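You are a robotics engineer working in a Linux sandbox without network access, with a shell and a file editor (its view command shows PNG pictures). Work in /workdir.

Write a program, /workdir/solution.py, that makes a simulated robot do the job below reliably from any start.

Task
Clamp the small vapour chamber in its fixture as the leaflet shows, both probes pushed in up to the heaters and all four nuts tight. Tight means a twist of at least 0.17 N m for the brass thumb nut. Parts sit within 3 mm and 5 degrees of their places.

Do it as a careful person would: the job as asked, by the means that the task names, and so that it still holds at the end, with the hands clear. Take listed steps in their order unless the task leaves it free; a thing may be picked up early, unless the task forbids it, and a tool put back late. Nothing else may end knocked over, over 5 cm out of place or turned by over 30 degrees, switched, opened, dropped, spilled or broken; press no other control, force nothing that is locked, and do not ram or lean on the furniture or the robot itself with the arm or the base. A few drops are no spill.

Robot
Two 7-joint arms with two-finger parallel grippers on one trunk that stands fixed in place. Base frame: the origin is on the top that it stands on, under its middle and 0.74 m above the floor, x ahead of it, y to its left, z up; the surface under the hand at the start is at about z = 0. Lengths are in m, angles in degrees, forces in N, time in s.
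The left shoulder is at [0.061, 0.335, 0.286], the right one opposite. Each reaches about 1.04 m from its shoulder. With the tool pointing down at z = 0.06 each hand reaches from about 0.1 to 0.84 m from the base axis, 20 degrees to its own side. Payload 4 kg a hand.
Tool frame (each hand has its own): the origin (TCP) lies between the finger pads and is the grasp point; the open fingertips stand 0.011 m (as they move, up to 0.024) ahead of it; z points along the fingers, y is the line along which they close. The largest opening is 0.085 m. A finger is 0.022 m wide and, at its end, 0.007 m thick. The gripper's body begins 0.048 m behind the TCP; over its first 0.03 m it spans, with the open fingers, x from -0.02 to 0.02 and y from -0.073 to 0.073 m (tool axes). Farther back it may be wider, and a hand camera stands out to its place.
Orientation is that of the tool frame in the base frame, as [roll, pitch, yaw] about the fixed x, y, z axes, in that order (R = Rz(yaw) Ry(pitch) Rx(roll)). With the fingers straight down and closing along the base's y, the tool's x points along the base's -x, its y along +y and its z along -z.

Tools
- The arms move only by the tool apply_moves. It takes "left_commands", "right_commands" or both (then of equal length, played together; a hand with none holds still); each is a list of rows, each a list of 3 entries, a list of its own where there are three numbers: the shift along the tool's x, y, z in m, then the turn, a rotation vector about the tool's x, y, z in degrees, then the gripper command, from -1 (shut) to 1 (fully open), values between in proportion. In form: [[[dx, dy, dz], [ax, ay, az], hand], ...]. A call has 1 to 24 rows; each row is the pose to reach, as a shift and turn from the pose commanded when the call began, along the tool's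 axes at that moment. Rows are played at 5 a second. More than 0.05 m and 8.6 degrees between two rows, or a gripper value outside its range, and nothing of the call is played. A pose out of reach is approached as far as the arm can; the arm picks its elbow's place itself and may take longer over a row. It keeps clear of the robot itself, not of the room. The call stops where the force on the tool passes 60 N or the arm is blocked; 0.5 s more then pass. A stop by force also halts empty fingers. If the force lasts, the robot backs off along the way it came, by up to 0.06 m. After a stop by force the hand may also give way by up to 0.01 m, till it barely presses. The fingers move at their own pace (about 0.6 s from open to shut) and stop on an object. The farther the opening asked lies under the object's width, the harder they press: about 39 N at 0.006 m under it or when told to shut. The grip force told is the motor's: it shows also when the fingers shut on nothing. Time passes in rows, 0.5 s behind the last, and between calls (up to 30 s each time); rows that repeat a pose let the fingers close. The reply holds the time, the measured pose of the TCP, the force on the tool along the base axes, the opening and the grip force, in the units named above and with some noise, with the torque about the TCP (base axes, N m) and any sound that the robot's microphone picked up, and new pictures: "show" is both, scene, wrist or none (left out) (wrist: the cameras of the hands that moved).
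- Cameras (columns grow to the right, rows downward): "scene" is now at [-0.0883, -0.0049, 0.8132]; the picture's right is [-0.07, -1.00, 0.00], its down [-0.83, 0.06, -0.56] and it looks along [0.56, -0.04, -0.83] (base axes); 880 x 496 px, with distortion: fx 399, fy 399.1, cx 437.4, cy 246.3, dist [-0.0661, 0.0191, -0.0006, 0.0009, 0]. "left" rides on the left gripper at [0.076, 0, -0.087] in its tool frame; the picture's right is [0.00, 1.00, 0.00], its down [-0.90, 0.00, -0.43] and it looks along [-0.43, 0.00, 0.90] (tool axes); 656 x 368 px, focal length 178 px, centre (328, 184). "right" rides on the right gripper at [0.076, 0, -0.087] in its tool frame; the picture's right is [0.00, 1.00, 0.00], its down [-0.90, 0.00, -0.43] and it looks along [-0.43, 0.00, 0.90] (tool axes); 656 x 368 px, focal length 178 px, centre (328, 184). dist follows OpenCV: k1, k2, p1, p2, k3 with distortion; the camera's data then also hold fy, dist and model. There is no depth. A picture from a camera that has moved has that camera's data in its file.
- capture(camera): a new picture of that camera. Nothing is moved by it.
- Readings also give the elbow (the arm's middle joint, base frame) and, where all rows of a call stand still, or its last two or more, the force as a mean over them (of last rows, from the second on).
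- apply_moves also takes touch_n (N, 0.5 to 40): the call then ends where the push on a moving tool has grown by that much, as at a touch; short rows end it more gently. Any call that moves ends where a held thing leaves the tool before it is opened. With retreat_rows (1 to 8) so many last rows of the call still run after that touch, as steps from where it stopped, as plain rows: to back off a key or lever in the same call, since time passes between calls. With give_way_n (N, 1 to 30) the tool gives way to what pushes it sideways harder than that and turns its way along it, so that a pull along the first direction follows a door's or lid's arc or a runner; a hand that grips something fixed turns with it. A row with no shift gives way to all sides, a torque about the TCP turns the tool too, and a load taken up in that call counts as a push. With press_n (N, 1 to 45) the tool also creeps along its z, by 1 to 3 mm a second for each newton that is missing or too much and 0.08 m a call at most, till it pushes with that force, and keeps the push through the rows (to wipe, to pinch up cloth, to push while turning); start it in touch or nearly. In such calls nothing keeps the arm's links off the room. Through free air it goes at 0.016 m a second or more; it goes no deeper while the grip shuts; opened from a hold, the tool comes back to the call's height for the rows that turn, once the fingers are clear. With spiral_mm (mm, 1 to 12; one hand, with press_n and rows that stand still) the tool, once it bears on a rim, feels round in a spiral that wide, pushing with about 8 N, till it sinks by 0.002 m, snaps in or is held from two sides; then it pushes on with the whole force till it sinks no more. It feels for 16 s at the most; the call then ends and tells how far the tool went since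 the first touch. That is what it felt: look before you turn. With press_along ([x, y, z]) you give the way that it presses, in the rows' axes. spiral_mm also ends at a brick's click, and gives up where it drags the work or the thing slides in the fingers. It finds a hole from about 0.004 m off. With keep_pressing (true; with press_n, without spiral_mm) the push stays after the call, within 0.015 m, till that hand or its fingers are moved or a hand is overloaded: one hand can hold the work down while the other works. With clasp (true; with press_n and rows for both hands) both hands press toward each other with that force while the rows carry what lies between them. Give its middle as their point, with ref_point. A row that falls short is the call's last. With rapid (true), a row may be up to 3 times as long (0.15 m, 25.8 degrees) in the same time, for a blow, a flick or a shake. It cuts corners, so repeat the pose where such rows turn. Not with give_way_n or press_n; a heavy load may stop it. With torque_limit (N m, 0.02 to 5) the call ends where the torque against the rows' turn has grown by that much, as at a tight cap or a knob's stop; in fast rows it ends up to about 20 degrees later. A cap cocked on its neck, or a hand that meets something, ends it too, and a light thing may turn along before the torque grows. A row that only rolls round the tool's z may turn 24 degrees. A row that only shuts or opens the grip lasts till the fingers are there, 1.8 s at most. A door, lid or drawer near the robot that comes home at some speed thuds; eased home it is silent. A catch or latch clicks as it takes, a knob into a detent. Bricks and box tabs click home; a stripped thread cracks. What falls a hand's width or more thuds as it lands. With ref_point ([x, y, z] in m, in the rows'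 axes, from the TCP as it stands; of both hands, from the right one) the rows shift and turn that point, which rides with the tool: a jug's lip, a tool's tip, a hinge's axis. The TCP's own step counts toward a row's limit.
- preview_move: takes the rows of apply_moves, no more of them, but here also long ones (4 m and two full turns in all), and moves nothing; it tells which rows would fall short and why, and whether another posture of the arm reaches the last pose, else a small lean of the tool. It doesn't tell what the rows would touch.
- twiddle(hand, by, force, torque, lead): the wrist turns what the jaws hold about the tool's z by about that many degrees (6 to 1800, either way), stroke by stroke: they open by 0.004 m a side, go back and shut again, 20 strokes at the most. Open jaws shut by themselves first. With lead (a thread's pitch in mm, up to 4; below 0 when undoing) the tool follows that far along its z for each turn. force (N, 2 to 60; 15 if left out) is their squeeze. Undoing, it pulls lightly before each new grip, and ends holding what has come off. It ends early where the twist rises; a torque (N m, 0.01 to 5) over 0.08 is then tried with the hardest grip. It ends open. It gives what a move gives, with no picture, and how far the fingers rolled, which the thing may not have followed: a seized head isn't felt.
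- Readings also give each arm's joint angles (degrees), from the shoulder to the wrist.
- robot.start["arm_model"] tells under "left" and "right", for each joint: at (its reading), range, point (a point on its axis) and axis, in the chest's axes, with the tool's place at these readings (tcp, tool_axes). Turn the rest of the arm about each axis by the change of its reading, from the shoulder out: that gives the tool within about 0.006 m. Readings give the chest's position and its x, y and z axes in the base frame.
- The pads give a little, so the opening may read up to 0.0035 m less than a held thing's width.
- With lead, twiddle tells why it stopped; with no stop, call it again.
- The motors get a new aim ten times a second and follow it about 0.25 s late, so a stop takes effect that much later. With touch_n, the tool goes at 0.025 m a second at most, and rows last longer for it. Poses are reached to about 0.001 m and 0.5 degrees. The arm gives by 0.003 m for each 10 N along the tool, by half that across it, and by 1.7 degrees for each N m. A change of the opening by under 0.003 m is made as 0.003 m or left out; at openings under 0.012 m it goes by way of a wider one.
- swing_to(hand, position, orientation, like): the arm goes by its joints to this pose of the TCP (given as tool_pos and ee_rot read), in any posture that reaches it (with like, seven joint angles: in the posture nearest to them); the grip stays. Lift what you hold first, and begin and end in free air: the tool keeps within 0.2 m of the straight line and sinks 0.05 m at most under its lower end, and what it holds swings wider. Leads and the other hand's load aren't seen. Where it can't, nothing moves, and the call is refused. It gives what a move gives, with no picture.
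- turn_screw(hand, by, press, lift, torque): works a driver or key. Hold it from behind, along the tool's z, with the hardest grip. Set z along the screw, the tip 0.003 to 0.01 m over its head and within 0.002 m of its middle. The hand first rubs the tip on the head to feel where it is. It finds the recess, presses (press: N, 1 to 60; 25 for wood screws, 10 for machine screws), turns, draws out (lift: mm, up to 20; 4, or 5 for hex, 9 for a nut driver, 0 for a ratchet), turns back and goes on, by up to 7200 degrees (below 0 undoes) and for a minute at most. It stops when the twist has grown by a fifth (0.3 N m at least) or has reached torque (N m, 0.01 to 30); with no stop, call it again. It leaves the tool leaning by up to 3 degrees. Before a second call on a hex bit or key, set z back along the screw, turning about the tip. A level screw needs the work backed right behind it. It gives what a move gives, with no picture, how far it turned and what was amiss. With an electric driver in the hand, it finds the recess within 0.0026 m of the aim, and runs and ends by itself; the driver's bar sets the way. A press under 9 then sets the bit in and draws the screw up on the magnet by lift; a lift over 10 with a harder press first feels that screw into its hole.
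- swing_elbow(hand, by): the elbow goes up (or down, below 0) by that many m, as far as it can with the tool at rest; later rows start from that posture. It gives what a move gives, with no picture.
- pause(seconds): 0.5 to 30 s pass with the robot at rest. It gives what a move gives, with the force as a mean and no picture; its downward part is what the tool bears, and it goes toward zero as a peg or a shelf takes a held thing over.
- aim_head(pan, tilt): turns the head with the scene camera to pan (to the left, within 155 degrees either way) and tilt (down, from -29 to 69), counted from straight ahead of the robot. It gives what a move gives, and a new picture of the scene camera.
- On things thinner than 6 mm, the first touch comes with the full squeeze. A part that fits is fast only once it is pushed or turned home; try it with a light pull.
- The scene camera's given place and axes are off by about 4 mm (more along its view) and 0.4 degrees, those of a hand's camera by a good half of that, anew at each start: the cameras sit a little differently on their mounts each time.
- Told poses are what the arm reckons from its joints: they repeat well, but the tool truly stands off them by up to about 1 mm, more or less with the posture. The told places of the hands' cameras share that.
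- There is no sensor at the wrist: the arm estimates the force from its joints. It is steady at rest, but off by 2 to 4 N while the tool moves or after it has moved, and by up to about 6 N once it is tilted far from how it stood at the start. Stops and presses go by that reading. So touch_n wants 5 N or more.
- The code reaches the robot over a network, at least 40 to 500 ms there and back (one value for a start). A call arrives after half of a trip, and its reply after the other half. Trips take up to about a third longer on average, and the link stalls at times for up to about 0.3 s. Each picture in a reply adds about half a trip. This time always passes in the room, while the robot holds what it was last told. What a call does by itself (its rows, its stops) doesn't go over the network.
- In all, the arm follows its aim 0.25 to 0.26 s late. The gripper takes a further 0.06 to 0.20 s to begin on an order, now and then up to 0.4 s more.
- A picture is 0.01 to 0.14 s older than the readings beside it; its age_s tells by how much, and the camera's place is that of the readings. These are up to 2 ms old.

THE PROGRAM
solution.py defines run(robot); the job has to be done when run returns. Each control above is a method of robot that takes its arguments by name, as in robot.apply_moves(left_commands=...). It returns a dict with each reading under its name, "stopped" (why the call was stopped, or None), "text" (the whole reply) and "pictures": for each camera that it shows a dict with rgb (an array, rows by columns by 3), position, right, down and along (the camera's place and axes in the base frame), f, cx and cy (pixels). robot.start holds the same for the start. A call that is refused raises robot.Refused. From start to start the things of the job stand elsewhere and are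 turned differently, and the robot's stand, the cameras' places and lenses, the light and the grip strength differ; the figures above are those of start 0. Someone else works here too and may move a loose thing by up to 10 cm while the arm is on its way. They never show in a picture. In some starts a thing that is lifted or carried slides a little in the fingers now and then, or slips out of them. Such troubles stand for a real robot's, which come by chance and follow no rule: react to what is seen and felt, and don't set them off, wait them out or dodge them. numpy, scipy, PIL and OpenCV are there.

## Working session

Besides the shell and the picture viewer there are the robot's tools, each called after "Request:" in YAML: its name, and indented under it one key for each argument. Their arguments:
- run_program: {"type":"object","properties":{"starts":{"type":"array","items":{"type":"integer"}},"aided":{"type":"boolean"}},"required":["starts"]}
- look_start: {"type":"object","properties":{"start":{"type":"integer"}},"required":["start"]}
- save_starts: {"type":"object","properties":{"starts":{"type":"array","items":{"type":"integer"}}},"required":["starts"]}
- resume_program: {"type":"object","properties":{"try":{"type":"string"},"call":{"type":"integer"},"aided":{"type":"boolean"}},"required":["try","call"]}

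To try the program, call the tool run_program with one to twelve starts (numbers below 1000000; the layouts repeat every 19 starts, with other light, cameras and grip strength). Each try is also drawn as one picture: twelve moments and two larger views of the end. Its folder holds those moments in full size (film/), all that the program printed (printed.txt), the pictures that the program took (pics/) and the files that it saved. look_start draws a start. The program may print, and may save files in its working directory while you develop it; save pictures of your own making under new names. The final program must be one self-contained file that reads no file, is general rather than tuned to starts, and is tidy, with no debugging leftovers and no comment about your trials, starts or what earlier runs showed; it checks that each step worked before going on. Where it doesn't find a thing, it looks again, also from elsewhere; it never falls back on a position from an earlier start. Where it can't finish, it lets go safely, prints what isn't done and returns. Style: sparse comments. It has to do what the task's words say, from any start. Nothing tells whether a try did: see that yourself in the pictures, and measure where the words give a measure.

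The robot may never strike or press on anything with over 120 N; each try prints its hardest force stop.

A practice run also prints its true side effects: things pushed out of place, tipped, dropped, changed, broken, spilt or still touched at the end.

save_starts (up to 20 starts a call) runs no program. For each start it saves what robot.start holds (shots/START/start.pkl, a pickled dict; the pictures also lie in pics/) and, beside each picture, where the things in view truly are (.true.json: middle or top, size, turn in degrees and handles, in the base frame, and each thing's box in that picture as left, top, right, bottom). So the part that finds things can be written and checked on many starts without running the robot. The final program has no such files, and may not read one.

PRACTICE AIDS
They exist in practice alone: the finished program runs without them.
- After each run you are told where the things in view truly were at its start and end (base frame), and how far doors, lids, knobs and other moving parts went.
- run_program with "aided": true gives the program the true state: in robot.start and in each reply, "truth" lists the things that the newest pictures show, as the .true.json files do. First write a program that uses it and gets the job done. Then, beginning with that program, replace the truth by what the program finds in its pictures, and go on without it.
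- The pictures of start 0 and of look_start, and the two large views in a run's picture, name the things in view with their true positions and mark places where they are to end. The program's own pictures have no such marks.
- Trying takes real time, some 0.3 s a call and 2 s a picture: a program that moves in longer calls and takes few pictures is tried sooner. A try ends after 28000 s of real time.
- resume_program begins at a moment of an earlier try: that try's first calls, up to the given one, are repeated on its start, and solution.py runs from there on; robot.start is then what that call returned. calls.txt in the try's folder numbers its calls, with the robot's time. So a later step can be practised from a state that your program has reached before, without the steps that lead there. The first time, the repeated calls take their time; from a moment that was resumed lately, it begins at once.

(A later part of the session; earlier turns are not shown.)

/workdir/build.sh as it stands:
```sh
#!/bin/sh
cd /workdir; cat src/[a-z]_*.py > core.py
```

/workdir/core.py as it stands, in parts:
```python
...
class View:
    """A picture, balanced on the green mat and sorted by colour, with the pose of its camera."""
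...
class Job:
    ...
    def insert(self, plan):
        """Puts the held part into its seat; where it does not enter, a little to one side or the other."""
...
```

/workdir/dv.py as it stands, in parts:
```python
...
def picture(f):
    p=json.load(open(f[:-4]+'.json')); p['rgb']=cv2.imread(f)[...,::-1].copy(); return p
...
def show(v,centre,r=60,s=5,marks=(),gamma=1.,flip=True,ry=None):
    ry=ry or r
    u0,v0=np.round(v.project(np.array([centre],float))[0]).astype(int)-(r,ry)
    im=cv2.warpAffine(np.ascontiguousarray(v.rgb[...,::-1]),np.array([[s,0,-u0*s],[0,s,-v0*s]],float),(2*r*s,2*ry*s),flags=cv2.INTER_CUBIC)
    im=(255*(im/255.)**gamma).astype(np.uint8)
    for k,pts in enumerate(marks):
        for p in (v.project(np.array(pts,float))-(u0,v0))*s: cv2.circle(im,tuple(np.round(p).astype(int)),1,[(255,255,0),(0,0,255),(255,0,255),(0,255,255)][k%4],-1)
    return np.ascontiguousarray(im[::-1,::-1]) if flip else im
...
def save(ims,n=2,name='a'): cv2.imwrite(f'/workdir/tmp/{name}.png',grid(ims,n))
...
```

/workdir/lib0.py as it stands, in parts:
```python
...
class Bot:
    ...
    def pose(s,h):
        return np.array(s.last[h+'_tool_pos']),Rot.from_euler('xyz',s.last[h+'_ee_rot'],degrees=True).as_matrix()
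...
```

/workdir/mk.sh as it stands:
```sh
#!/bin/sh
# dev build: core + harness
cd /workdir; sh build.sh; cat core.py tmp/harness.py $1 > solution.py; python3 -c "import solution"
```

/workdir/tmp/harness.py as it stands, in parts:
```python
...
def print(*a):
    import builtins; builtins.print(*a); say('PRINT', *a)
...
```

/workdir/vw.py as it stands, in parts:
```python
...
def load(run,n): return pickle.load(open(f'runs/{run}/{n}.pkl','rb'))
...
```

View /workdir/runs/025_start110/film.png

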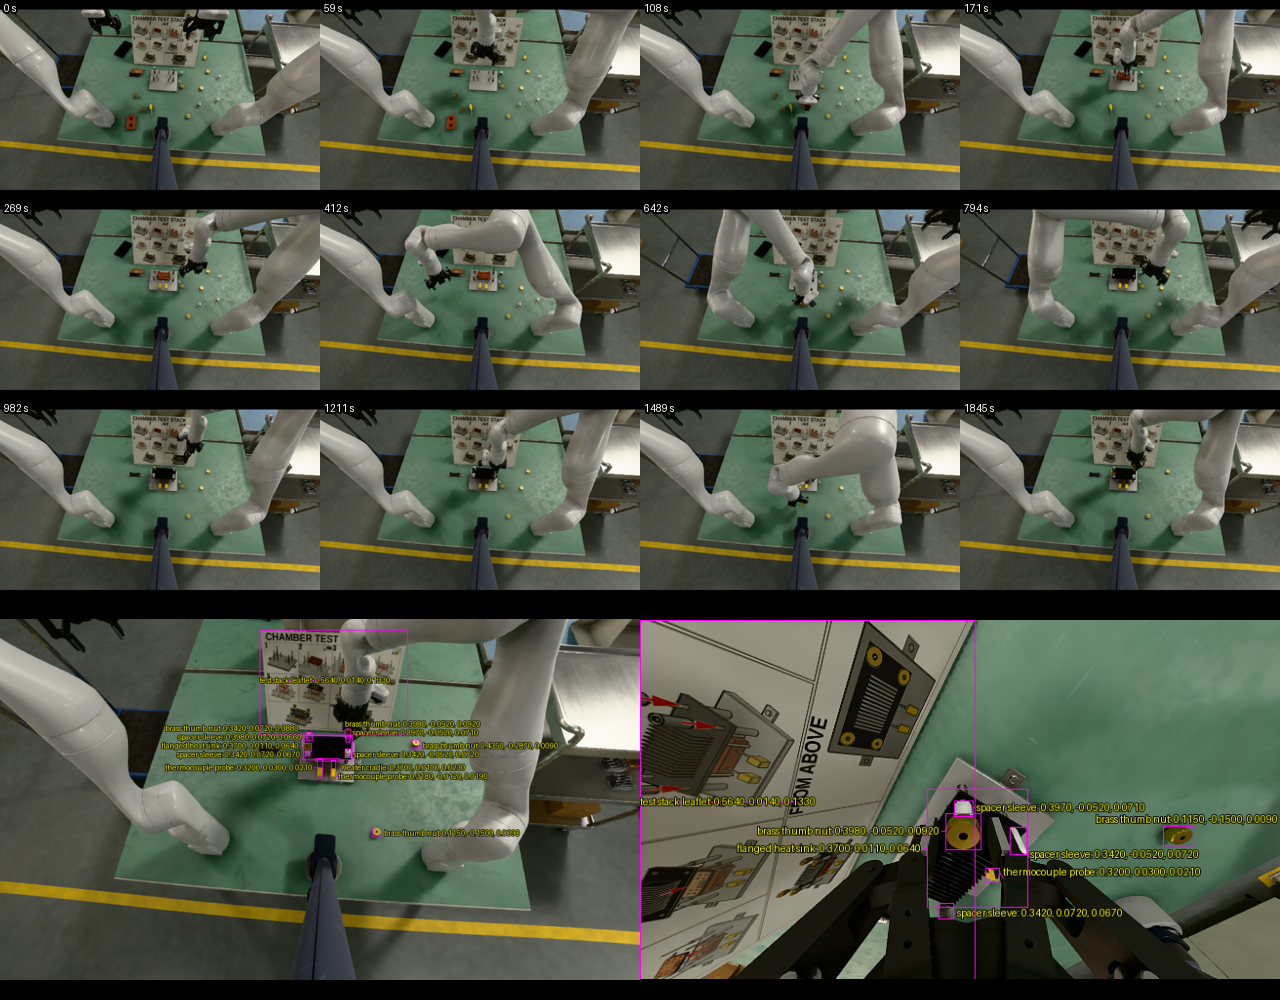

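```bash
cd /workdir; python3 - <<'EOF'
import json,glob,os,numpy as np
fs=sorted(glob.glob('runs/024_start110/pics/*.json'),key=lambda f:int(os.path.basename(f).split('_')[0]))
calls=[l.split() for l in open('runs/024_start110/calls.txt')]
caps=[c for c in calls if len(c)>3 and c[3] in('capture','aim_head')]
fs=[f for f in fs if not os.path.basename(f).startswith('000_')]
print(len(fs),len(caps))
for f,c in list(zip(fs,caps))[:110]:
    p=json.load(open(f)); print(os.path.basename(f)[:-5],c[0],c[1],np.round(np.array(p['position'])*1e3),end=' | ')
EOF
```

```text
307 307
015_scene 13 20.6 [-103.    4.  799.] | 019_left 16 28.9 [418.  33. 300.] | 022_left 19 33.3 [374. -39. 220.] | 026_left 22 37.5 [305. -26. 220.] | 036_right 29 59.1 [417. -15. 301.] | 039_right 32 63.5 [375.  60. 221.] | 043_right 35 67.6 [306.  47. 220.] | 047_right 38 76.1 [ 20. 177. 174.] | 056_right 45 84.4 [  6. 177. 129.] | 068_right 55 99.7 [121. -19. 161.] | 076_right 61 108.4 [121. -18. 113.] | 081_right 65 115.6 [370.  88. 170.] | 090_right 73 126.7 [370.  87. 173.] | 094_right 76 130.1 [251. 243. 175.] | 101_right 82 139.0 [252. 245. 128.] | 104_right 85 144.7 [370. 106. 167.] | 111_right 91 152.3 [369. 106. 194.] | 115_right 94 155.7 [108. 194. 175.] | 122_right 100 164.0 [107. 194. 128.] | 125_right 103 169.9 [369.  70. 167.] | 135_right 111 180.4 [369.  70. 190.] | 138_right 114 184.6 [228.  93. 161.] | 145_right 120 192.7 [229.  95. 114.] | 150_right 124 201.5 [195.  31. 126.] | 160_right 133 212.8 [224.  31. 174.] | 164_right 137 221.2 [ 630. -284.  161.] | 171_right 143 230.2 [ 630. -285.  114.] | 176_right 147 242.1 [346.  -8. 126.] | 188_right 158 255.1 [344.  -8. 230.] | 191_right 161 257.6 [277. 115. 230.] | 194_right 164 260.8 [ 395. -113.  230.] | 199_right 168 275.3 [216.  -9. 173.]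 | 206_right 174 282.9 [217.  -9. 125.] | 220_right 187 299.0 [179.  11. 190.] | 223_right 190 301.8 [ 202. -111.  190.] | 226_right 193 304.6 [218. 156. 189.] | 229_right 196 312.0 [299.  30. 241.] | 232_right 199 314.4 [ 321. -117.  241.] | 236_right 202 317.5 [337. 164. 240.] | 239_right 205 320.2 [251.  48. 230.] | 242_right 208 322.6 [271. -90. 230.] | 245_right 211 325.5 [287. 177. 230.] | 250_right 215 339.4 [305.   8. 162.] | 257_right 222 348.4 [304.  14. 113.] | 268_right 232 363.6 [234.  58. 190.] | 271_right 235 368.2 [251. 134. 189.] | 275_right 238 371.8 [355. -53. 190.] | 278_right 241 381.7 [226.  86. 162.] | 284_right 247 389.8 [226.  88. 114.] | 288_right 250 395.5 [345.  -8. 127.] | 296_right 258 405.8 [374.  -8. 174.] | 299_right 261 408.6 [458. 194. 217.] | 302_right 264 411.9 [297. 289. 217.] | 306_right 267 414.9 [518.  73. 218.] | 312_left 273 433.3 [494. 194. 149.] | 320_left 280 443.5 [494. 194. 104.] | 332_left 291 461.8 [297. 244. 217.] | 339_left 298 479.5 [175. 102. 218.] | 346_left 304 493.4 [385. 323. 216.] | 350_left 308 506.0 [362. 192. 156.] | 356_left 314 514.4 [362. 192. 108.] | 361_left 318 521.9 [369. -66. 165.] | 368_left 325 529.9 [370. -66. 166.] | 375_left 332 538.1 [369. -65. 165.] | 381_left 337 543.9 [370. -67. 166.] | 386_left 342 549.6 [370. -66. 166.] | 400_left 356 571.0 [170. -38. 218.] | 404_left 359 573.4 [330. -43. 217.] | 407_left 362 578.8 [ 262. -144.  216.] | 410_left 365 588.7 [396.  10. 241.] | 413_left 368 592.0 [415. 122. 241.] | 416_left 371 595.0 [ 302. -136.  240.] | 419_left 374 597.8 [333.  -2. 230.] | 422_left 377 600.4 [393. 108. 229.] | 425_left 380 603.3 [209. -86. 230.] | 429_left 383 613.3 [370.  30. 174.] | 434_left 388 620.5 [370.  30. 126.] | 439_left 393 626.8 [375.  29. 174.] | 443_left 397 633.0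 [148. -44. 156.] | 449_left 403 641.0 [144. -44. 108.] | 453_left 406 646.6 [370. -66. 165.] | 459_left 412 653.6 [370. -66. 166.] | 467_left 420 662.7 [370. -65. 166.] | 478_left 431 674.9 [379. -45. 257.] | 482_left 434 677.3 [504.  55. 257.] | 485_left 437 680.5 [231. -82. 257.] | 488_left 440 688.6 [355. -40. 240.] | 491_left 443 691.0 [471.  52. 240.] | 494_left 446 694.1 [219. -74. 240.] | 498_left 450 701.4 [625. 396. 160.] | 504_left 456 710.4 [623. 390. 113.] | 513_left 464 721.4 [513. 307. 255.] | 516_left 467 724.8 [486. 450. 255.] | 519_left 470 728.2 [464.  91. 255.] | 522_left 473 741.1 [542. 373. 161.] | 532_left 482 752.7 [541. 373. 113.] | 536_left 486 760.0 [446.  10. 211.] | 548_left 498 775.8 [433.  10. 295.] | 551_left 501 779.0 [456. 153. 295.] | 554_left 504 782.4 [ 313. -177.  294.] | 558_left 507 797.8 [ 407. -183.  171.] | 564_left 513 805.9 [ 407. -184.  124.] | 567_left 516 811.5 [342.  -4. 222.] | 577_left 526 824.7 [342.  -4. 226.] | 581_left 530 831.2 [ 246. -167.  172.] | 588_left 536 839.4 [ 247. -166.  124.] | 592_left 540 846.9 [418.  21. 222.] | 604_left 552 862.7 [421. -11. 226.] | 607_left 555 866.9 [421.  69. 226.] | 610_left 558 869.7 [ 406. -194.  227.] | 
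```

```bash
cd /workdir; cat > tmp/crop.py <<'EOF'
import sys; sys.path.insert(0,'/workdir')
from dv import *
run=sys.argv[1]; c=np.array([float(x) for x in sys.argv[2].split(',')]); R=int(sys.argv[3]); ims=[]
for n in sys.argv[4:]:
    f=glob.glob(f'/workdir/runs/{run}/pics/{int(n):03d}_*.png')[0]
    v=View(picture(f)); v.rgb=picture(f)['rgb']
    d=norm(v.pose[:3,3]-c); r=int(R*178/d); s=max(1,int(round(210/r)))
    im=cv2.resize(show(v,c,r,s,gamma=0.8),(420,420)); cv2.putText(im,n,(5,20),0,0.7,(0,255,255),2); ims.append(im)
save(ims,3)
EOF
python3 tmp/crop.py 024_start110 345,10,20 80 160 188 191 194 220 223 229 232 236 239 242 245
```

```text
(no output)
```

View /workdir/tmp/a.png

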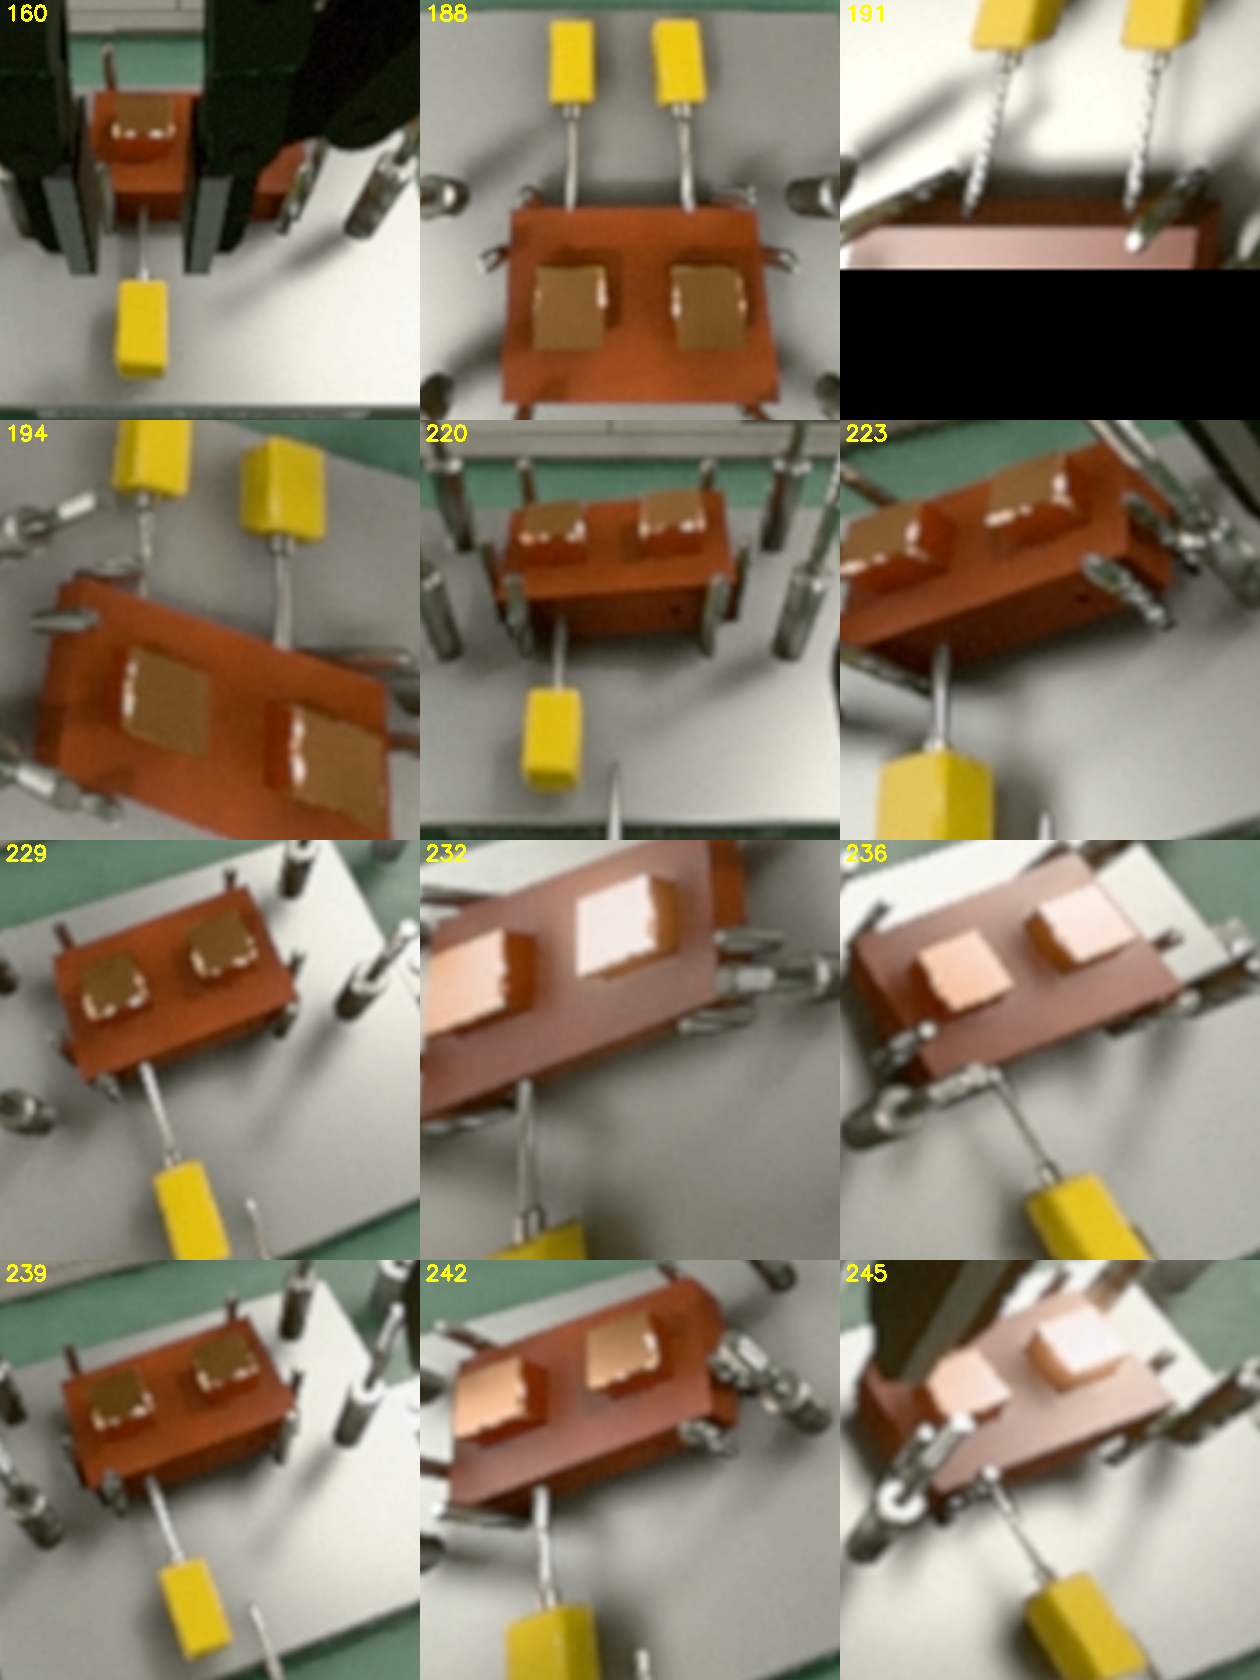

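```bash
cd /workdir; sed -n '143,190p' runs/024_start110/calls.txt | awk '{printf "%s:%s:%s  ", $1,$2,$4} NR%6==0{print ""}'; cat > tmp/diag2.py <<'EOF'
import numpy as np
def run(robot):
    s = robot.start
    print({k: v for k, v in s.items() if k.startswith('right') or k == 'stopped'})
    for cam in ('right', 'scene'):
        r = robot.capture(camera=cam)
        for t in r.get('truth') or []:
            if t['name'].split()[-1] in ('cradle', 'heater', 'probe'): print(cam, {k: v for k, v in t.items() if k in ('name','centre','tilt','yaw','size')})
EOF
cp tmp/diag2.py solution.py
```

```text
143:230.2:capture  144:234.4:apply_moves  145:239.3:apply_moves  146:242.0:apply_moves  147:242.1:capture  148:243.3:apply_moves  
149:244.4:apply_moves  150:245.5:apply_moves  151:246.6:apply_moves  152:248.7:apply_moves  153:250.0:apply_moves  154:251.4:apply_moves  
155:252.9:apply_moves  156:253.2:preview_move  157:254.9:apply_moves  158:255.1:capture  159:255.5:preview_move  160:257.4:apply_moves  
161:257.6:capture  162:258.1:preview_move  163:260.6:apply_moves  164:260.8:capture  165:268.5:preview_move  166:273.2:apply_moves  
167:275.1:apply_moves  168:275.3:capture  169:277.3:preview_move  170:277.5:preview_move  171:278.6:apply_moves  172:281.4:apply_moves  
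173:282.7:apply_moves  174:282.9:capture  175:284.9:apply_moves  176:286.8:apply_moves  177:287.9:apply_moves  178:289.0:apply_moves  
179:290.0:apply_moves  180:291.7:apply_moves  181:292.9:apply_moves  182:294.1:apply_moves  183:295.6:apply_moves  184:297.1:apply_moves  
185:297.4:preview_move  186:298.8:apply_moves  187:299.0:capture  188:299.5:preview_move  189:301.6:apply_moves  190:301.8:capture  
```

Request:
resume_program:
  try: "024_start110"
  call: 150
  aided: true

```text
start 110: the program ran to its end; ended at 246 s after 2 calls; force stops 0; side effects: stack probe1 is still touched; picture: runs/026_start110/film.png
truly, at the start (base frame, m): heater cradle middle [0.055, 0.181, 0.009], turned 7.0 degrees; copper heater middle [0.136, 0.119, 0.012], turned 111.0 degrees; thermocouple probe middle [0.132, 0.07, 0.008], turned 103.0 degrees; copper heater middle [0.225, 0.174, 0.012], turned 67.0 degrees; thermocouple probe middle [0.578, -0.278, 0.008], turned -101.0 degrees; small vapour chamber middle [0.407, 0.187, 0.01], turned -89.0 degrees; flanged heat sink middle [0.594, 0.322, 0.016], turned 157.0 degrees; spacer sleeve middle [0.398, -0.36, 0.013], turned 84.0 degrees; spacer sleeve middle [0.193, -0.22, 0.013], turned -114.0 degrees; spacer sleeve middle [0.407, -0.107, 0.013], turned -52.0 degrees; spacer sleeve middle [0.23, -0.333, 0.013], turned -69.0 degrees; brass thumb nut middle [0.115, -0.15, 0.009], turned 36.0 degrees; brass thumb nut middle [0.435, -0.287, 0.009], turned 60.0 degrees; brass thumb nut middle [0.309, -0.113, 0.009], turned 2.0 degrees; brass thumb nut middle [0.305, -0.237, 0.009], turned -134.0 degrees; test stack leaflet middle [0.564, 0.014, 0.133], turned -90.0 degrees
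truly, at the end (base frame, m): heater cradle middle [0.37, 0.01, 0.021], turned -90.0 degrees; copper heater middle [0.37, -0.01, 0.03], turned 90.0 degrees; thermocouple probe middle [0.321, 0.03, 0.02], turned -90.0 degrees; copper heater middle [0.371, 0.03, 0.03], turned 90.0 degrees; thermocouple probe middle [0.303, -0.009, 0.02], turned -90.0 degrees; small vapour chamber middle [0.407, 0.187, 0.01], turned -89.0 degrees; flanged heat sink middle [0.594, 0.322, 0.016], turned 157.0 degrees; spacer sleeve middle [0.398, -0.36, 0.013], turned 84.0 degrees; spacer sleeve middle [0.193, -0.22, 0.013], turned -114.0 degrees; spacer sleeve middle [0.407, -0.107, 0.013], turned -52.0 degrees; spacer sleeve middle [0.23, -0.333, 0.013], turned -69.0 degrees; brass thumb nut middle [0.115, -0.15, 0.009], turned 36.0 degrees; brass thumb nut middle [0.435, -0.287, 0.009], turned 60.0 degrees; brass thumb nut middle [0.309, -0.113, 0.009], turned 2.0 degrees; brass thumb nut middle [0.305, -0.237, 0.009], turned -134.0 degrees; test stack leaflet middle [0.564, 0.014, 0.133], turned -90.0 degrees
{'stopped': None, 'right_tool_pos': [0.279, -0.0085, 0.0396], 'right_ee_rot': [-179.9, 0.0, 0.2], 'right_force': [-0.5, 1.4, -0.4], 'right_moment': [-0.35, 0.09, 0.05], 'right_gripper_width': 0.0158, 'right_finger_force': 37.5, 'right_joint angles': [53.9, 35.6, -2.3, 117.1, 2.7, 27.3, -58.0], 'right_elbow': [0.209, -0.136, 0.6279], "right joints allow a turn about the tool's z of": [180.0, -300.0]}
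right {'name': 'heater cradle', 'centre': [0.37, 0.01, 0.021], 'size': [0.08, 0.05, 0.018], 'yaw': -90.0, 'tilt': 0}
right {'name': 'copper heater', 'centre': [0.37, -0.01, 0.03], 'size': [0.02, 0.02, 0.023], 'yaw': 90.0, 'tilt': 0}
right {'name': 'thermocouple probe', 'centre': [0.321, 0.03, 0.02], 'size': [0.016, 0.08, 0.016], 'yaw': -90.0, 'tilt': 0}
right {'name': 'copper heater', 'centre': [0.371, 0.03, 0.03], 'size': [0.02, 0.02, 0.023], 'yaw': 90.0, 'tilt': 0}
right {'name': 'thermocouple probe', 'centre': [0.303, -0.009, 0.02], 'size': [0.016, 0.08, 0.016], 'yaw': -90.0, 'tilt': 0}
scene {'name': 'heater cradle', 'centre': [0.37, 0.01, 0.021], 'size': [0.08, 0.05, 0.018], 'yaw': -90.0, 'tilt': 0}
scene {'name': 'copper heater', 'centre': [0.37, -0.01, 0.03], 'size': [0.02, 0.02, 0.023], 'yaw': 90.0, 'tilt': 0}
scene {'name': 'thermocouple probe', 'centre': [0.321, 0.03, 0.02], 'size': [0.016, 0.08, 0.016], 'yaw': -90.0, 'tilt': 0}
scene {'name': 'copper heater', 'centre': [0.371, 0.03, 0.03], 'size': [0.02, 0.02, 0.023], 'yaw': 90.0, 'tilt': 0}
scene {'name': 'thermocouple probe', 'centre': [0.303, -0.009, 0.02], 'size': [0.016, 0.08, 0.016], 'yaw': -90.0, 'tilt': 0}
```

Request:
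resume_program:
  try: "024_start110"
  call: 152
  aided: true

```text
start 110: the program ran to its end; ended at 249 s after 2 calls; force stops 0; side effects: stack probe1 is still touched; picture: runs/027_start110/film.png
truly, at the start (base frame, m): heater cradle middle [0.055, 0.181, 0.009], turned 7.0 degrees; copper heater middle [0.136, 0.119, 0.012], turned 111.0 degrees; thermocouple probe middle [0.132, 0.07, 0.008], turned 103.0 degrees; copper heater middle [0.225, 0.174, 0.012], turned 67.0 degrees; thermocouple probe middle [0.578, -0.278, 0.008], turned -101.0 degrees; small vapour chamber middle [0.407, 0.187, 0.01], turned -89.0 degrees; flanged heat sink middle [0.594, 0.322, 0.016], turned 157.0 degrees; spacer sleeve middle [0.398, -0.36, 0.013], turned 84.0 degrees; spacer sleeve middle [0.193, -0.22, 0.013], turned -114.0 degrees; spacer sleeve middle [0.407, -0.107, 0.013], turned -52.0 degrees; spacer sleeve middle [0.23, -0.333, 0.013], turned -69.0 degrees; brass thumb nut middle [0.115, -0.15, 0.009], turned 36.0 degrees; brass thumb nut middle [0.435, -0.287, 0.009], turned 60.0 degrees; brass thumb nut middle [0.309, -0.113, 0.009], turned 2.0 degrees; brass thumb nut middle [0.305, -0.237, 0.009], turned -134.0 degrees; test stack leaflet middle [0.564, 0.014, 0.133], turned -90.0 degrees
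truly, at the end (base frame, m): heater cradle middle [0.371, 0.01, 0.021], turned -90.0 degrees; copper heater middle [0.371, -0.01, 0.03], turned 90.0 degrees; thermocouple probe middle [0.321, 0.03, 0.02], turned -90.0 degrees; copper heater middle [0.371, 0.03, 0.03], turned 90.0 degrees; thermocouple probe middle [0.321, -0.01, 0.02], turned -90.0 degrees; small vapour chamber middle [0.407, 0.187, 0.01], turned -89.0 degrees; flanged heat sink middle [0.594, 0.322, 0.016], turned 157.0 degrees; spacer sleeve middle [0.398, -0.36, 0.013], turned 84.0 degrees; spacer sleeve middle [0.193, -0.22, 0.013], turned -114.0 degrees; spacer sleeve middle [0.407, -0.107, 0.013], turned -52.0 degrees; spacer sleeve middle [0.23, -0.333, 0.013], turned -69.0 degrees; brass thumb nut middle [0.115, -0.15, 0.009], turned 36.0 degrees; brass thumb nut middle [0.435, -0.287, 0.009], turned 60.0 degrees; brass thumb nut middle [0.309, -0.113, 0.009], turned 2.0 degrees; brass thumb nut middle [0.305, -0.237, 0.009], turned -134.0 degrees; test stack leaflet middle [0.564, 0.014, 0.133], turned -90.0 degrees
{'stopped': None, 'right_tool_pos': [0.2975, -0.0088, 0.0396], 'right_ee_rot': [-179.9, 0.1, 0.2], 'right_force': [-3.7, 1.5, -0.4], 'right_moment': [-0.23, 0.02, 0.1], 'right_gripper_width': 0.0158, 'right_finger_force': 37.5, 'right_joint angles': [51.4, 36.4, -2.6, 115.1, 2.9, 28.6, -55.8], 'right_elbow': [0.22, -0.139, 0.6249], "right joints allow a turn about the tool's z of": [180.0, -290.0]}
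right {'name': 'heater cradle', 'centre': [0.371, 0.01, 0.021], 'size': [0.08, 0.05, 0.018], 'yaw': -90.0, 'tilt': 0}
right {'name': 'copper heater', 'centre': [0.371, -0.01, 0.03], 'size': [0.02, 0.02, 0.023], 'yaw': 90.0, 'tilt': 0}
right {'name': 'thermocouple probe', 'centre': [0.321, 0.03, 0.02], 'size': [0.016, 0.08, 0.016], 'yaw': -90.0, 'tilt': 0}
right {'name': 'copper heater', 'centre': [0.371, 0.03, 0.03], 'size': [0.02, 0.02, 0.023], 'yaw': 90.0, 'tilt': 0}
right {'name': 'thermocouple probe', 'centre': [0.321, -0.01, 0.02], 'size': [0.016, 0.08, 0.016], 'yaw': -90.0, 'tilt': 0}
scene {'name': 'heater cradle', 'centre': [0.371, 0.01, 0.021], 'size': [0.08, 0.05, 0.018], 'yaw': -90.0, 'tilt': 0}
scene {'name': 'copper heater', 'centre': [0.371, -0.01, 0.03], 'size': [0.02, 0.02, 0.023], 'yaw': 90.0, 'tilt': 0}
scene {'name': 'thermocouple probe', 'centre': [0.321, 0.03, 0.02], 'size': [0.016, 0.08, 0.016], 'yaw': -90.0, 'tilt': 0}
scene {'name': 'copper heater', 'centre': [0.371, 0.03, 0.03], 'size': [0.02, 0.02, 0.023], 'yaw': 90.0, 'tilt': 0}
scene {'name': 'thermocouple probe', 'centre': [0.321, -0.01, 0.02], 'size': [0.016, 0.08, 0.016], 'yaw': -90.0, 'tilt': 0}
```

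Request:
resume_program:
  try: "024_start110"
  call: 155
  aided: true

```text
start 110: the program ran to its end; ended at 254 s after 2 calls; force stops 0; side effects: none; picture: runs/028_start110/film.png
truly, at the start (base frame, m): heater cradle middle [0.055, 0.181, 0.009], turned 7.0 degrees; copper heater middle [0.136, 0.119, 0.012], turned 111.0 degrees; thermocouple probe middle [0.132, 0.07, 0.008], turned 103.0 degrees; copper heater middle [0.225, 0.174, 0.012], turned 67.0 degrees; thermocouple probe middle [0.578, -0.278, 0.008], turned -101.0 degrees; small vapour chamber middle [0.407, 0.187, 0.01], turned -89.0 degrees; flanged heat sink middle [0.594, 0.322, 0.016], turned 157.0 degrees; spacer sleeve middle [0.398, -0.36, 0.013], turned 84.0 degrees; spacer sleeve middle [0.193, -0.22, 0.013], turned -114.0 degrees; spacer sleeve middle [0.407, -0.107, 0.013], turned -52.0 degrees; spacer sleeve middle [0.23, -0.333, 0.013], turned -69.0 degrees; brass thumb nut middle [0.115, -0.15, 0.009], turned 36.0 degrees; brass thumb nut middle [0.435, -0.287, 0.009], turned 60.0 degrees; brass thumb nut middle [0.309, -0.113, 0.009], turned 2.0 degrees; brass thumb nut middle [0.305, -0.237, 0.009], turned -134.0 degrees; test stack leaflet middle [0.564, 0.014, 0.133], turned -90.0 degrees
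truly, at the end (base frame, m): heater cradle middle [0.371, 0.01, 0.021], turned -90.0 degrees; copper heater middle [0.371, -0.01, 0.03], turned 90.0 degrees; thermocouple probe middle [0.321, 0.03, 0.02], turned -90.0 degrees; copper heater middle [0.371, 0.03, 0.03], turned 90.0 degrees; thermocouple probe middle [0.321, -0.01, 0.02], turned -90.0 degrees; small vapour chamber middle [0.407, 0.187, 0.01], turned -89.0 degrees; flanged heat sink middle [0.594, 0.322, 0.016], turned 157.0 degrees; spacer sleeve middle [0.398, -0.36, 0.013], turned 84.0 degrees; spacer sleeve middle [0.193, -0.22, 0.013], turned -114.0 degrees; spacer sleeve middle [0.407, -0.107, 0.013], turned -52.0 degrees; spacer sleeve middle [0.23, -0.333, 0.013], turned -69.0 degrees; brass thumb nut middle [0.115, -0.15, 0.009], turned 36.0 degrees; brass thumb nut middle [0.435, -0.287, 0.009], turned 60.0 degrees; brass thumb nut middle [0.309, -0.113, 0.009], turned 2.0 degrees; brass thumb nut middle [0.305, -0.237, 0.009], turned -134.0 degrees; test stack leaflet middle [0.564, 0.014, 0.133], turned -90.0 degrees
{'stopped': None, 'right_tool_pos': [0.2984, -0.0084, 0.0877], 'right_ee_rot': [-179.9, 0.1, 0.2], 'right_force': [-1.4, 2.1, -0.6], 'right_moment': [-0.43, -0.13, -0.04], 'right_gripper_width': 0.0209, 'right_finger_force': 0.1, 'right_joint angles': [51.0, 30.4, -3.1, 112.9, 2.4, 36.8, -55.3], 'right_elbow': [0.198, -0.168, 0.6489], "right joints allow a turn about the tool's z of": [180.0, -290.0]}
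right {'name': 'heater cradle', 'centre': [0.371, 0.01, 0.021], 'size': [0.08, 0.05, 0.018], 'yaw': -90.0, 'tilt': 0}
right {'name': 'copper heater', 'centre': [0.371, -0.01, 0.03], 'size': [0.02, 0.02, 0.023], 'yaw': 90.0, 'tilt': 0}
right {'name': 'thermocouple probe', 'centre': [0.321, 0.03, 0.02], 'size': [0.016, 0.08, 0.016], 'yaw': -90.0, 'tilt': 0}
right {'name': 'copper heater', 'centre': [0.371, 0.03, 0.03], 'size': [0.02, 0.02, 0.023], 'yaw': 90.0, 'tilt': 0}
right {'name': 'thermocouple probe', 'centre': [0.321, -0.01, 0.02], 'size': [0.016, 0.08, 0.016], 'yaw': -90.0, 'tilt': 0}
scene {'name': 'heater cradle', 'centre': [0.371, 0.01, 0.021], 'size': [0.08, 0.05, 0.018], 'yaw': -90.0, 'tilt': 0}
scene {'name': 'copper heater', 'centre': [0.371, -0.01, 0.03], 'size': [0.02, 0.02, 0.023], 'yaw': 90.0, 'tilt': 0}
scene {'name': 'thermocouple probe', 'centre': [0.321, 0.03, 0.02], 'size': [0.016, 0.08, 0.016], 'yaw': -90.0, 'tilt': 0}
scene {'name': 'copper heater', 'centre': [0.371, 0.03, 0.03], 'size': [0.02, 0.02, 0.023], 'yaw': 90.0, 'tilt': 0}
scene {'name': 'thermocouple probe', 'centre': [0.321, -0.01, 0.02], 'size': [0.016, 0.08, 0.016], 'yaw': -90.0, 'tilt': 0}
```

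```bash
cd /workdir; sh mk.sh
```

```text
(no output)
```

Request:
run_program:
  starts: [110,103,104]
  aided: true

```text
start 110: the program ran to its end; ended at 1802 s after 662 calls; force stops 0; side effects: none; picture: runs/029_start110/film.png
truly, at the start (base frame, m): heater cradle middle [0.055, 0.181, 0.009], turned 7.0 degrees; copper heater middle [0.136, 0.119, 0.012], turned 111.0 degrees; thermocouple probe middle [0.132, 0.07, 0.008], turned 103.0 degrees; copper heater middle [0.225, 0.174, 0.012], turned 67.0 degrees; thermocouple probe middle [0.578, -0.278, 0.008], turned -101.0 degrees; small vapour chamber middle [0.407, 0.187, 0.01], turned -89.0 degrees; flanged heat sink middle [0.594, 0.322, 0.016], turned 157.0 degrees; spacer sleeve middle [0.398, -0.36, 0.013], turned 84.0 degrees; spacer sleeve middle [0.193, -0.22, 0.013], turned -114.0 degrees; spacer sleeve middle [0.407, -0.107, 0.013], turned -52.0 degrees; spacer sleeve middle [0.23, -0.333, 0.013], turned -69.0 degrees; brass thumb nut middle [0.115, -0.15, 0.009], turned 36.0 degrees; brass thumb nut middle [0.435, -0.287, 0.009], turned 60.0 degrees; brass thumb nut middle [0.309, -0.113, 0.009], turned 2.0 degrees; brass thumb nut middle [0.305, -0.237, 0.009], turned -134.0 degrees; test stack leaflet middle [0.564, 0.014, 0.133], turned -90.0 degrees
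truly, at the end (base frame, m): heater cradle middle [0.37, 0.01, 0.021], turned -90.0 degrees; thermocouple probe middle [0.321, 0.03, 0.02], turned -90.0 degrees; thermocouple probe middle [0.321, -0.009, 0.02], turned -90.0 degrees; flanged heat sink middle [0.371, 0.01, 0.061], turned 90.0 degrees; spacer sleeve middle [0.343, -0.052, 0.066], turned 129.0 degrees; spacer sleeve middle [0.398, -0.052, 0.066], turned -128.0 degrees; spacer sleeve middle [0.342, 0.072, 0.066], turned -52.0 degrees; spacer sleeve middle [0.397, 0.072, 0.066], turned -68.0 degrees; brass thumb nut middle [0.398, 0.072, 0.088], turned 60.0 degrees; brass thumb nut middle [0.342, -0.052, 0.088], turned 70.0 degrees; brass thumb nut middle [0.342, 0.072, 0.088], turned -31.0 degrees; brass thumb nut middle [0.398, -0.052, 0.088], turned -137.0 degrees
Trying again: the part has slipped out of the fingers.
The stack is built and clamped.

start 103: the program ran to its end; ended at 2584 s after 530 calls; force stops 0; side effects: none; picture: runs/029_start103/film.png
truly, at the start (base frame, m): heater cradle middle [0.193, 0.173, 0.009], turned -132.0 degrees; copper heater middle [0.292, 0.168, 0.012], turned 96.0 degrees; thermocouple probe middle [0.308, -0.168, 0.008], turned 67.0 degrees; copper heater middle [0.308, 0.291, 0.012], turned -113.0 degrees; thermocouple probe middle [0.086, -0.063, 0.008], turned 37.0 degrees; small vapour chamber middle [0.442, 0.186, 0.002], turned -72.0 degrees; flanged heat sink middle [0.484, 0.364, 0.016], turned 170.0 degrees; spacer sleeve middle [0.1, -0.233, 0.013], turned 9.0 degrees; spacer sleeve middle [0.101, -0.14, 0.013], turned 98.0 degrees; spacer sleeve middle [0.152, -0.074, 0.013], turned -96.0 degrees; spacer sleeve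 middle [0.453, -0.022, 0.013], turned 93.0 degrees; brass thumb nut middle [0.495, -0.283, 0.009], turned -52.0 degrees; brass thumb nut middle [0.296, -0.249, 0.009], turned 89.0 degrees; brass thumb nut middle [0.392, -0.257, 0.009], turned -112.0 degrees; brass thumb nut middle [0.473, -0.167, 0.009], turned 37.0 degrees; test stack leaflet middle [0.621, 0.027, 0.133], turned -89.0 degrees
truly, at the end (base frame, m): heater cradle middle [0.37, 0.01, 0.021], turned -90.0 degrees; thermocouple probe middle [0.321, 0.03, 0.02], turned -90.0 degrees; thermocouple probe middle [0.321, -0.01, 0.02], turned -90.0 degrees; flanged heat sink middle [0.37, 0.009, 0.061], turned 90.0 degrees; spacer sleeve middle [0.342, -0.052, 0.066], turned 53.0 degrees; spacer sleeve middle [0.398, 0.072, 0.066], turned 158.0 degrees; spacer sleeve middle [0.397, -0.052, 0.066], turned -67.0 degrees; spacer sleeve middle [0.342, 0.072, 0.066], turned 48.0 degrees; brass thumb nut middle [0.342, -0.052, 0.088], turned -27.0 degrees; brass thumb nut middle [0.398, 0.072, 0.088], turned 100.0 degrees; brass thumb nut middle [0.398, -0.052, 0.088], turned -90.0 degrees; brass thumb nut middle [0.342, 0.072, 0.088], turned 32.0 degrees
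Trying again: the fingers closed to 68 mm on the chamber.
The stack is built and clamped.

start 104: the program ran to its end; ended at 1814 s after 594 calls; force stops 0; side effects: none; picture: runs/029_start104/film.png
truly, at the start (base frame, m): heater cradle middle [0.9, 0.09, 0.009], turned 70.0 degrees; copper heater middle [0.724, -0.187, 0.012], turned -160.0 degrees; thermocouple probe middle [0.338, 0.128, 0.008], turned 18.0 degrees; copper heater middle [0.676, 0.107, 0.012], turned 100.0 degrees; thermocouple probe middle [0.058, -0.125, 0.008], turned 85.0 degrees; small vapour chamber middle [0.683, -0.005, 0.002], turned 150.0 degrees; flanged heat sink middle [0.833, -0.114, 0.016], turned 65.0 degrees; spacer sleeve middle [0.562, -0.16, 0.013], turned -123.0 degrees; spacer sleeve middle [0.171, -0.053, 0.013], turned -153.0 degrees; spacer sleeve middle [0.256, -0.067, 0.013], turned -178.0 degrees; spacer sleeve middle [0.128, -0.062, 0.013], turned 114.0 degrees; brass thumb nut middle [0.228, -0.116, 0.009], turned -96.0 degrees; brass thumb nut middle [0.43, 0.166, 0.009], turned -68.0 degrees; brass thumb nut middle [0.372, -0.068, 0.009], turned 101.0 degrees; brass thumb nut middle [0.391, 0.034, 0.009], turned -78.0 degrees; test stack leaflet middle [0.474, -0.304, 0.133], turned 177.0 degrees
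truly, at the end (base frame, m): thermocouple probe middle [0.53, -0.021, 0.02], turned 180.0 degrees; thermocouple probe middle [0.49, -0.021, 0.02], turned -180.0 degrees; flanged heat sink middle [0.511, -0.07, 0.061], turned 0.0 degrees; spacer sleeve middle [0.572, -0.042, 0.066], turned -155.0 degrees; spacer sleeve middle [0.572, -0.098, 0.066], turned -168.0 degrees; spacer sleeve middle [0.447, -0.098, 0.066], turned 137.0 degrees; spacer sleeve middle [0.448, -0.041, 0.066], turned 69.0 degrees; brass thumb nut middle [0.448, -0.042, 0.088], turned -120.0 degrees; brass thumb nut middle [0.572, -0.098, 0.088], turned -114.0 degrees; brass thumb nut middle [0.572, -0.042, 0.088], turned 70.0 degrees; brass thumb nut middle [0.448, -0.098, 0.088], turned -91.0 degrees; wiring chart middle [0.51, -0.561, 0.133], turned 0.0 degrees; test stack leaflet middle [0.474, -0.304, 0.133], turned 177.0 degrees
The stack is built and clamped.
```

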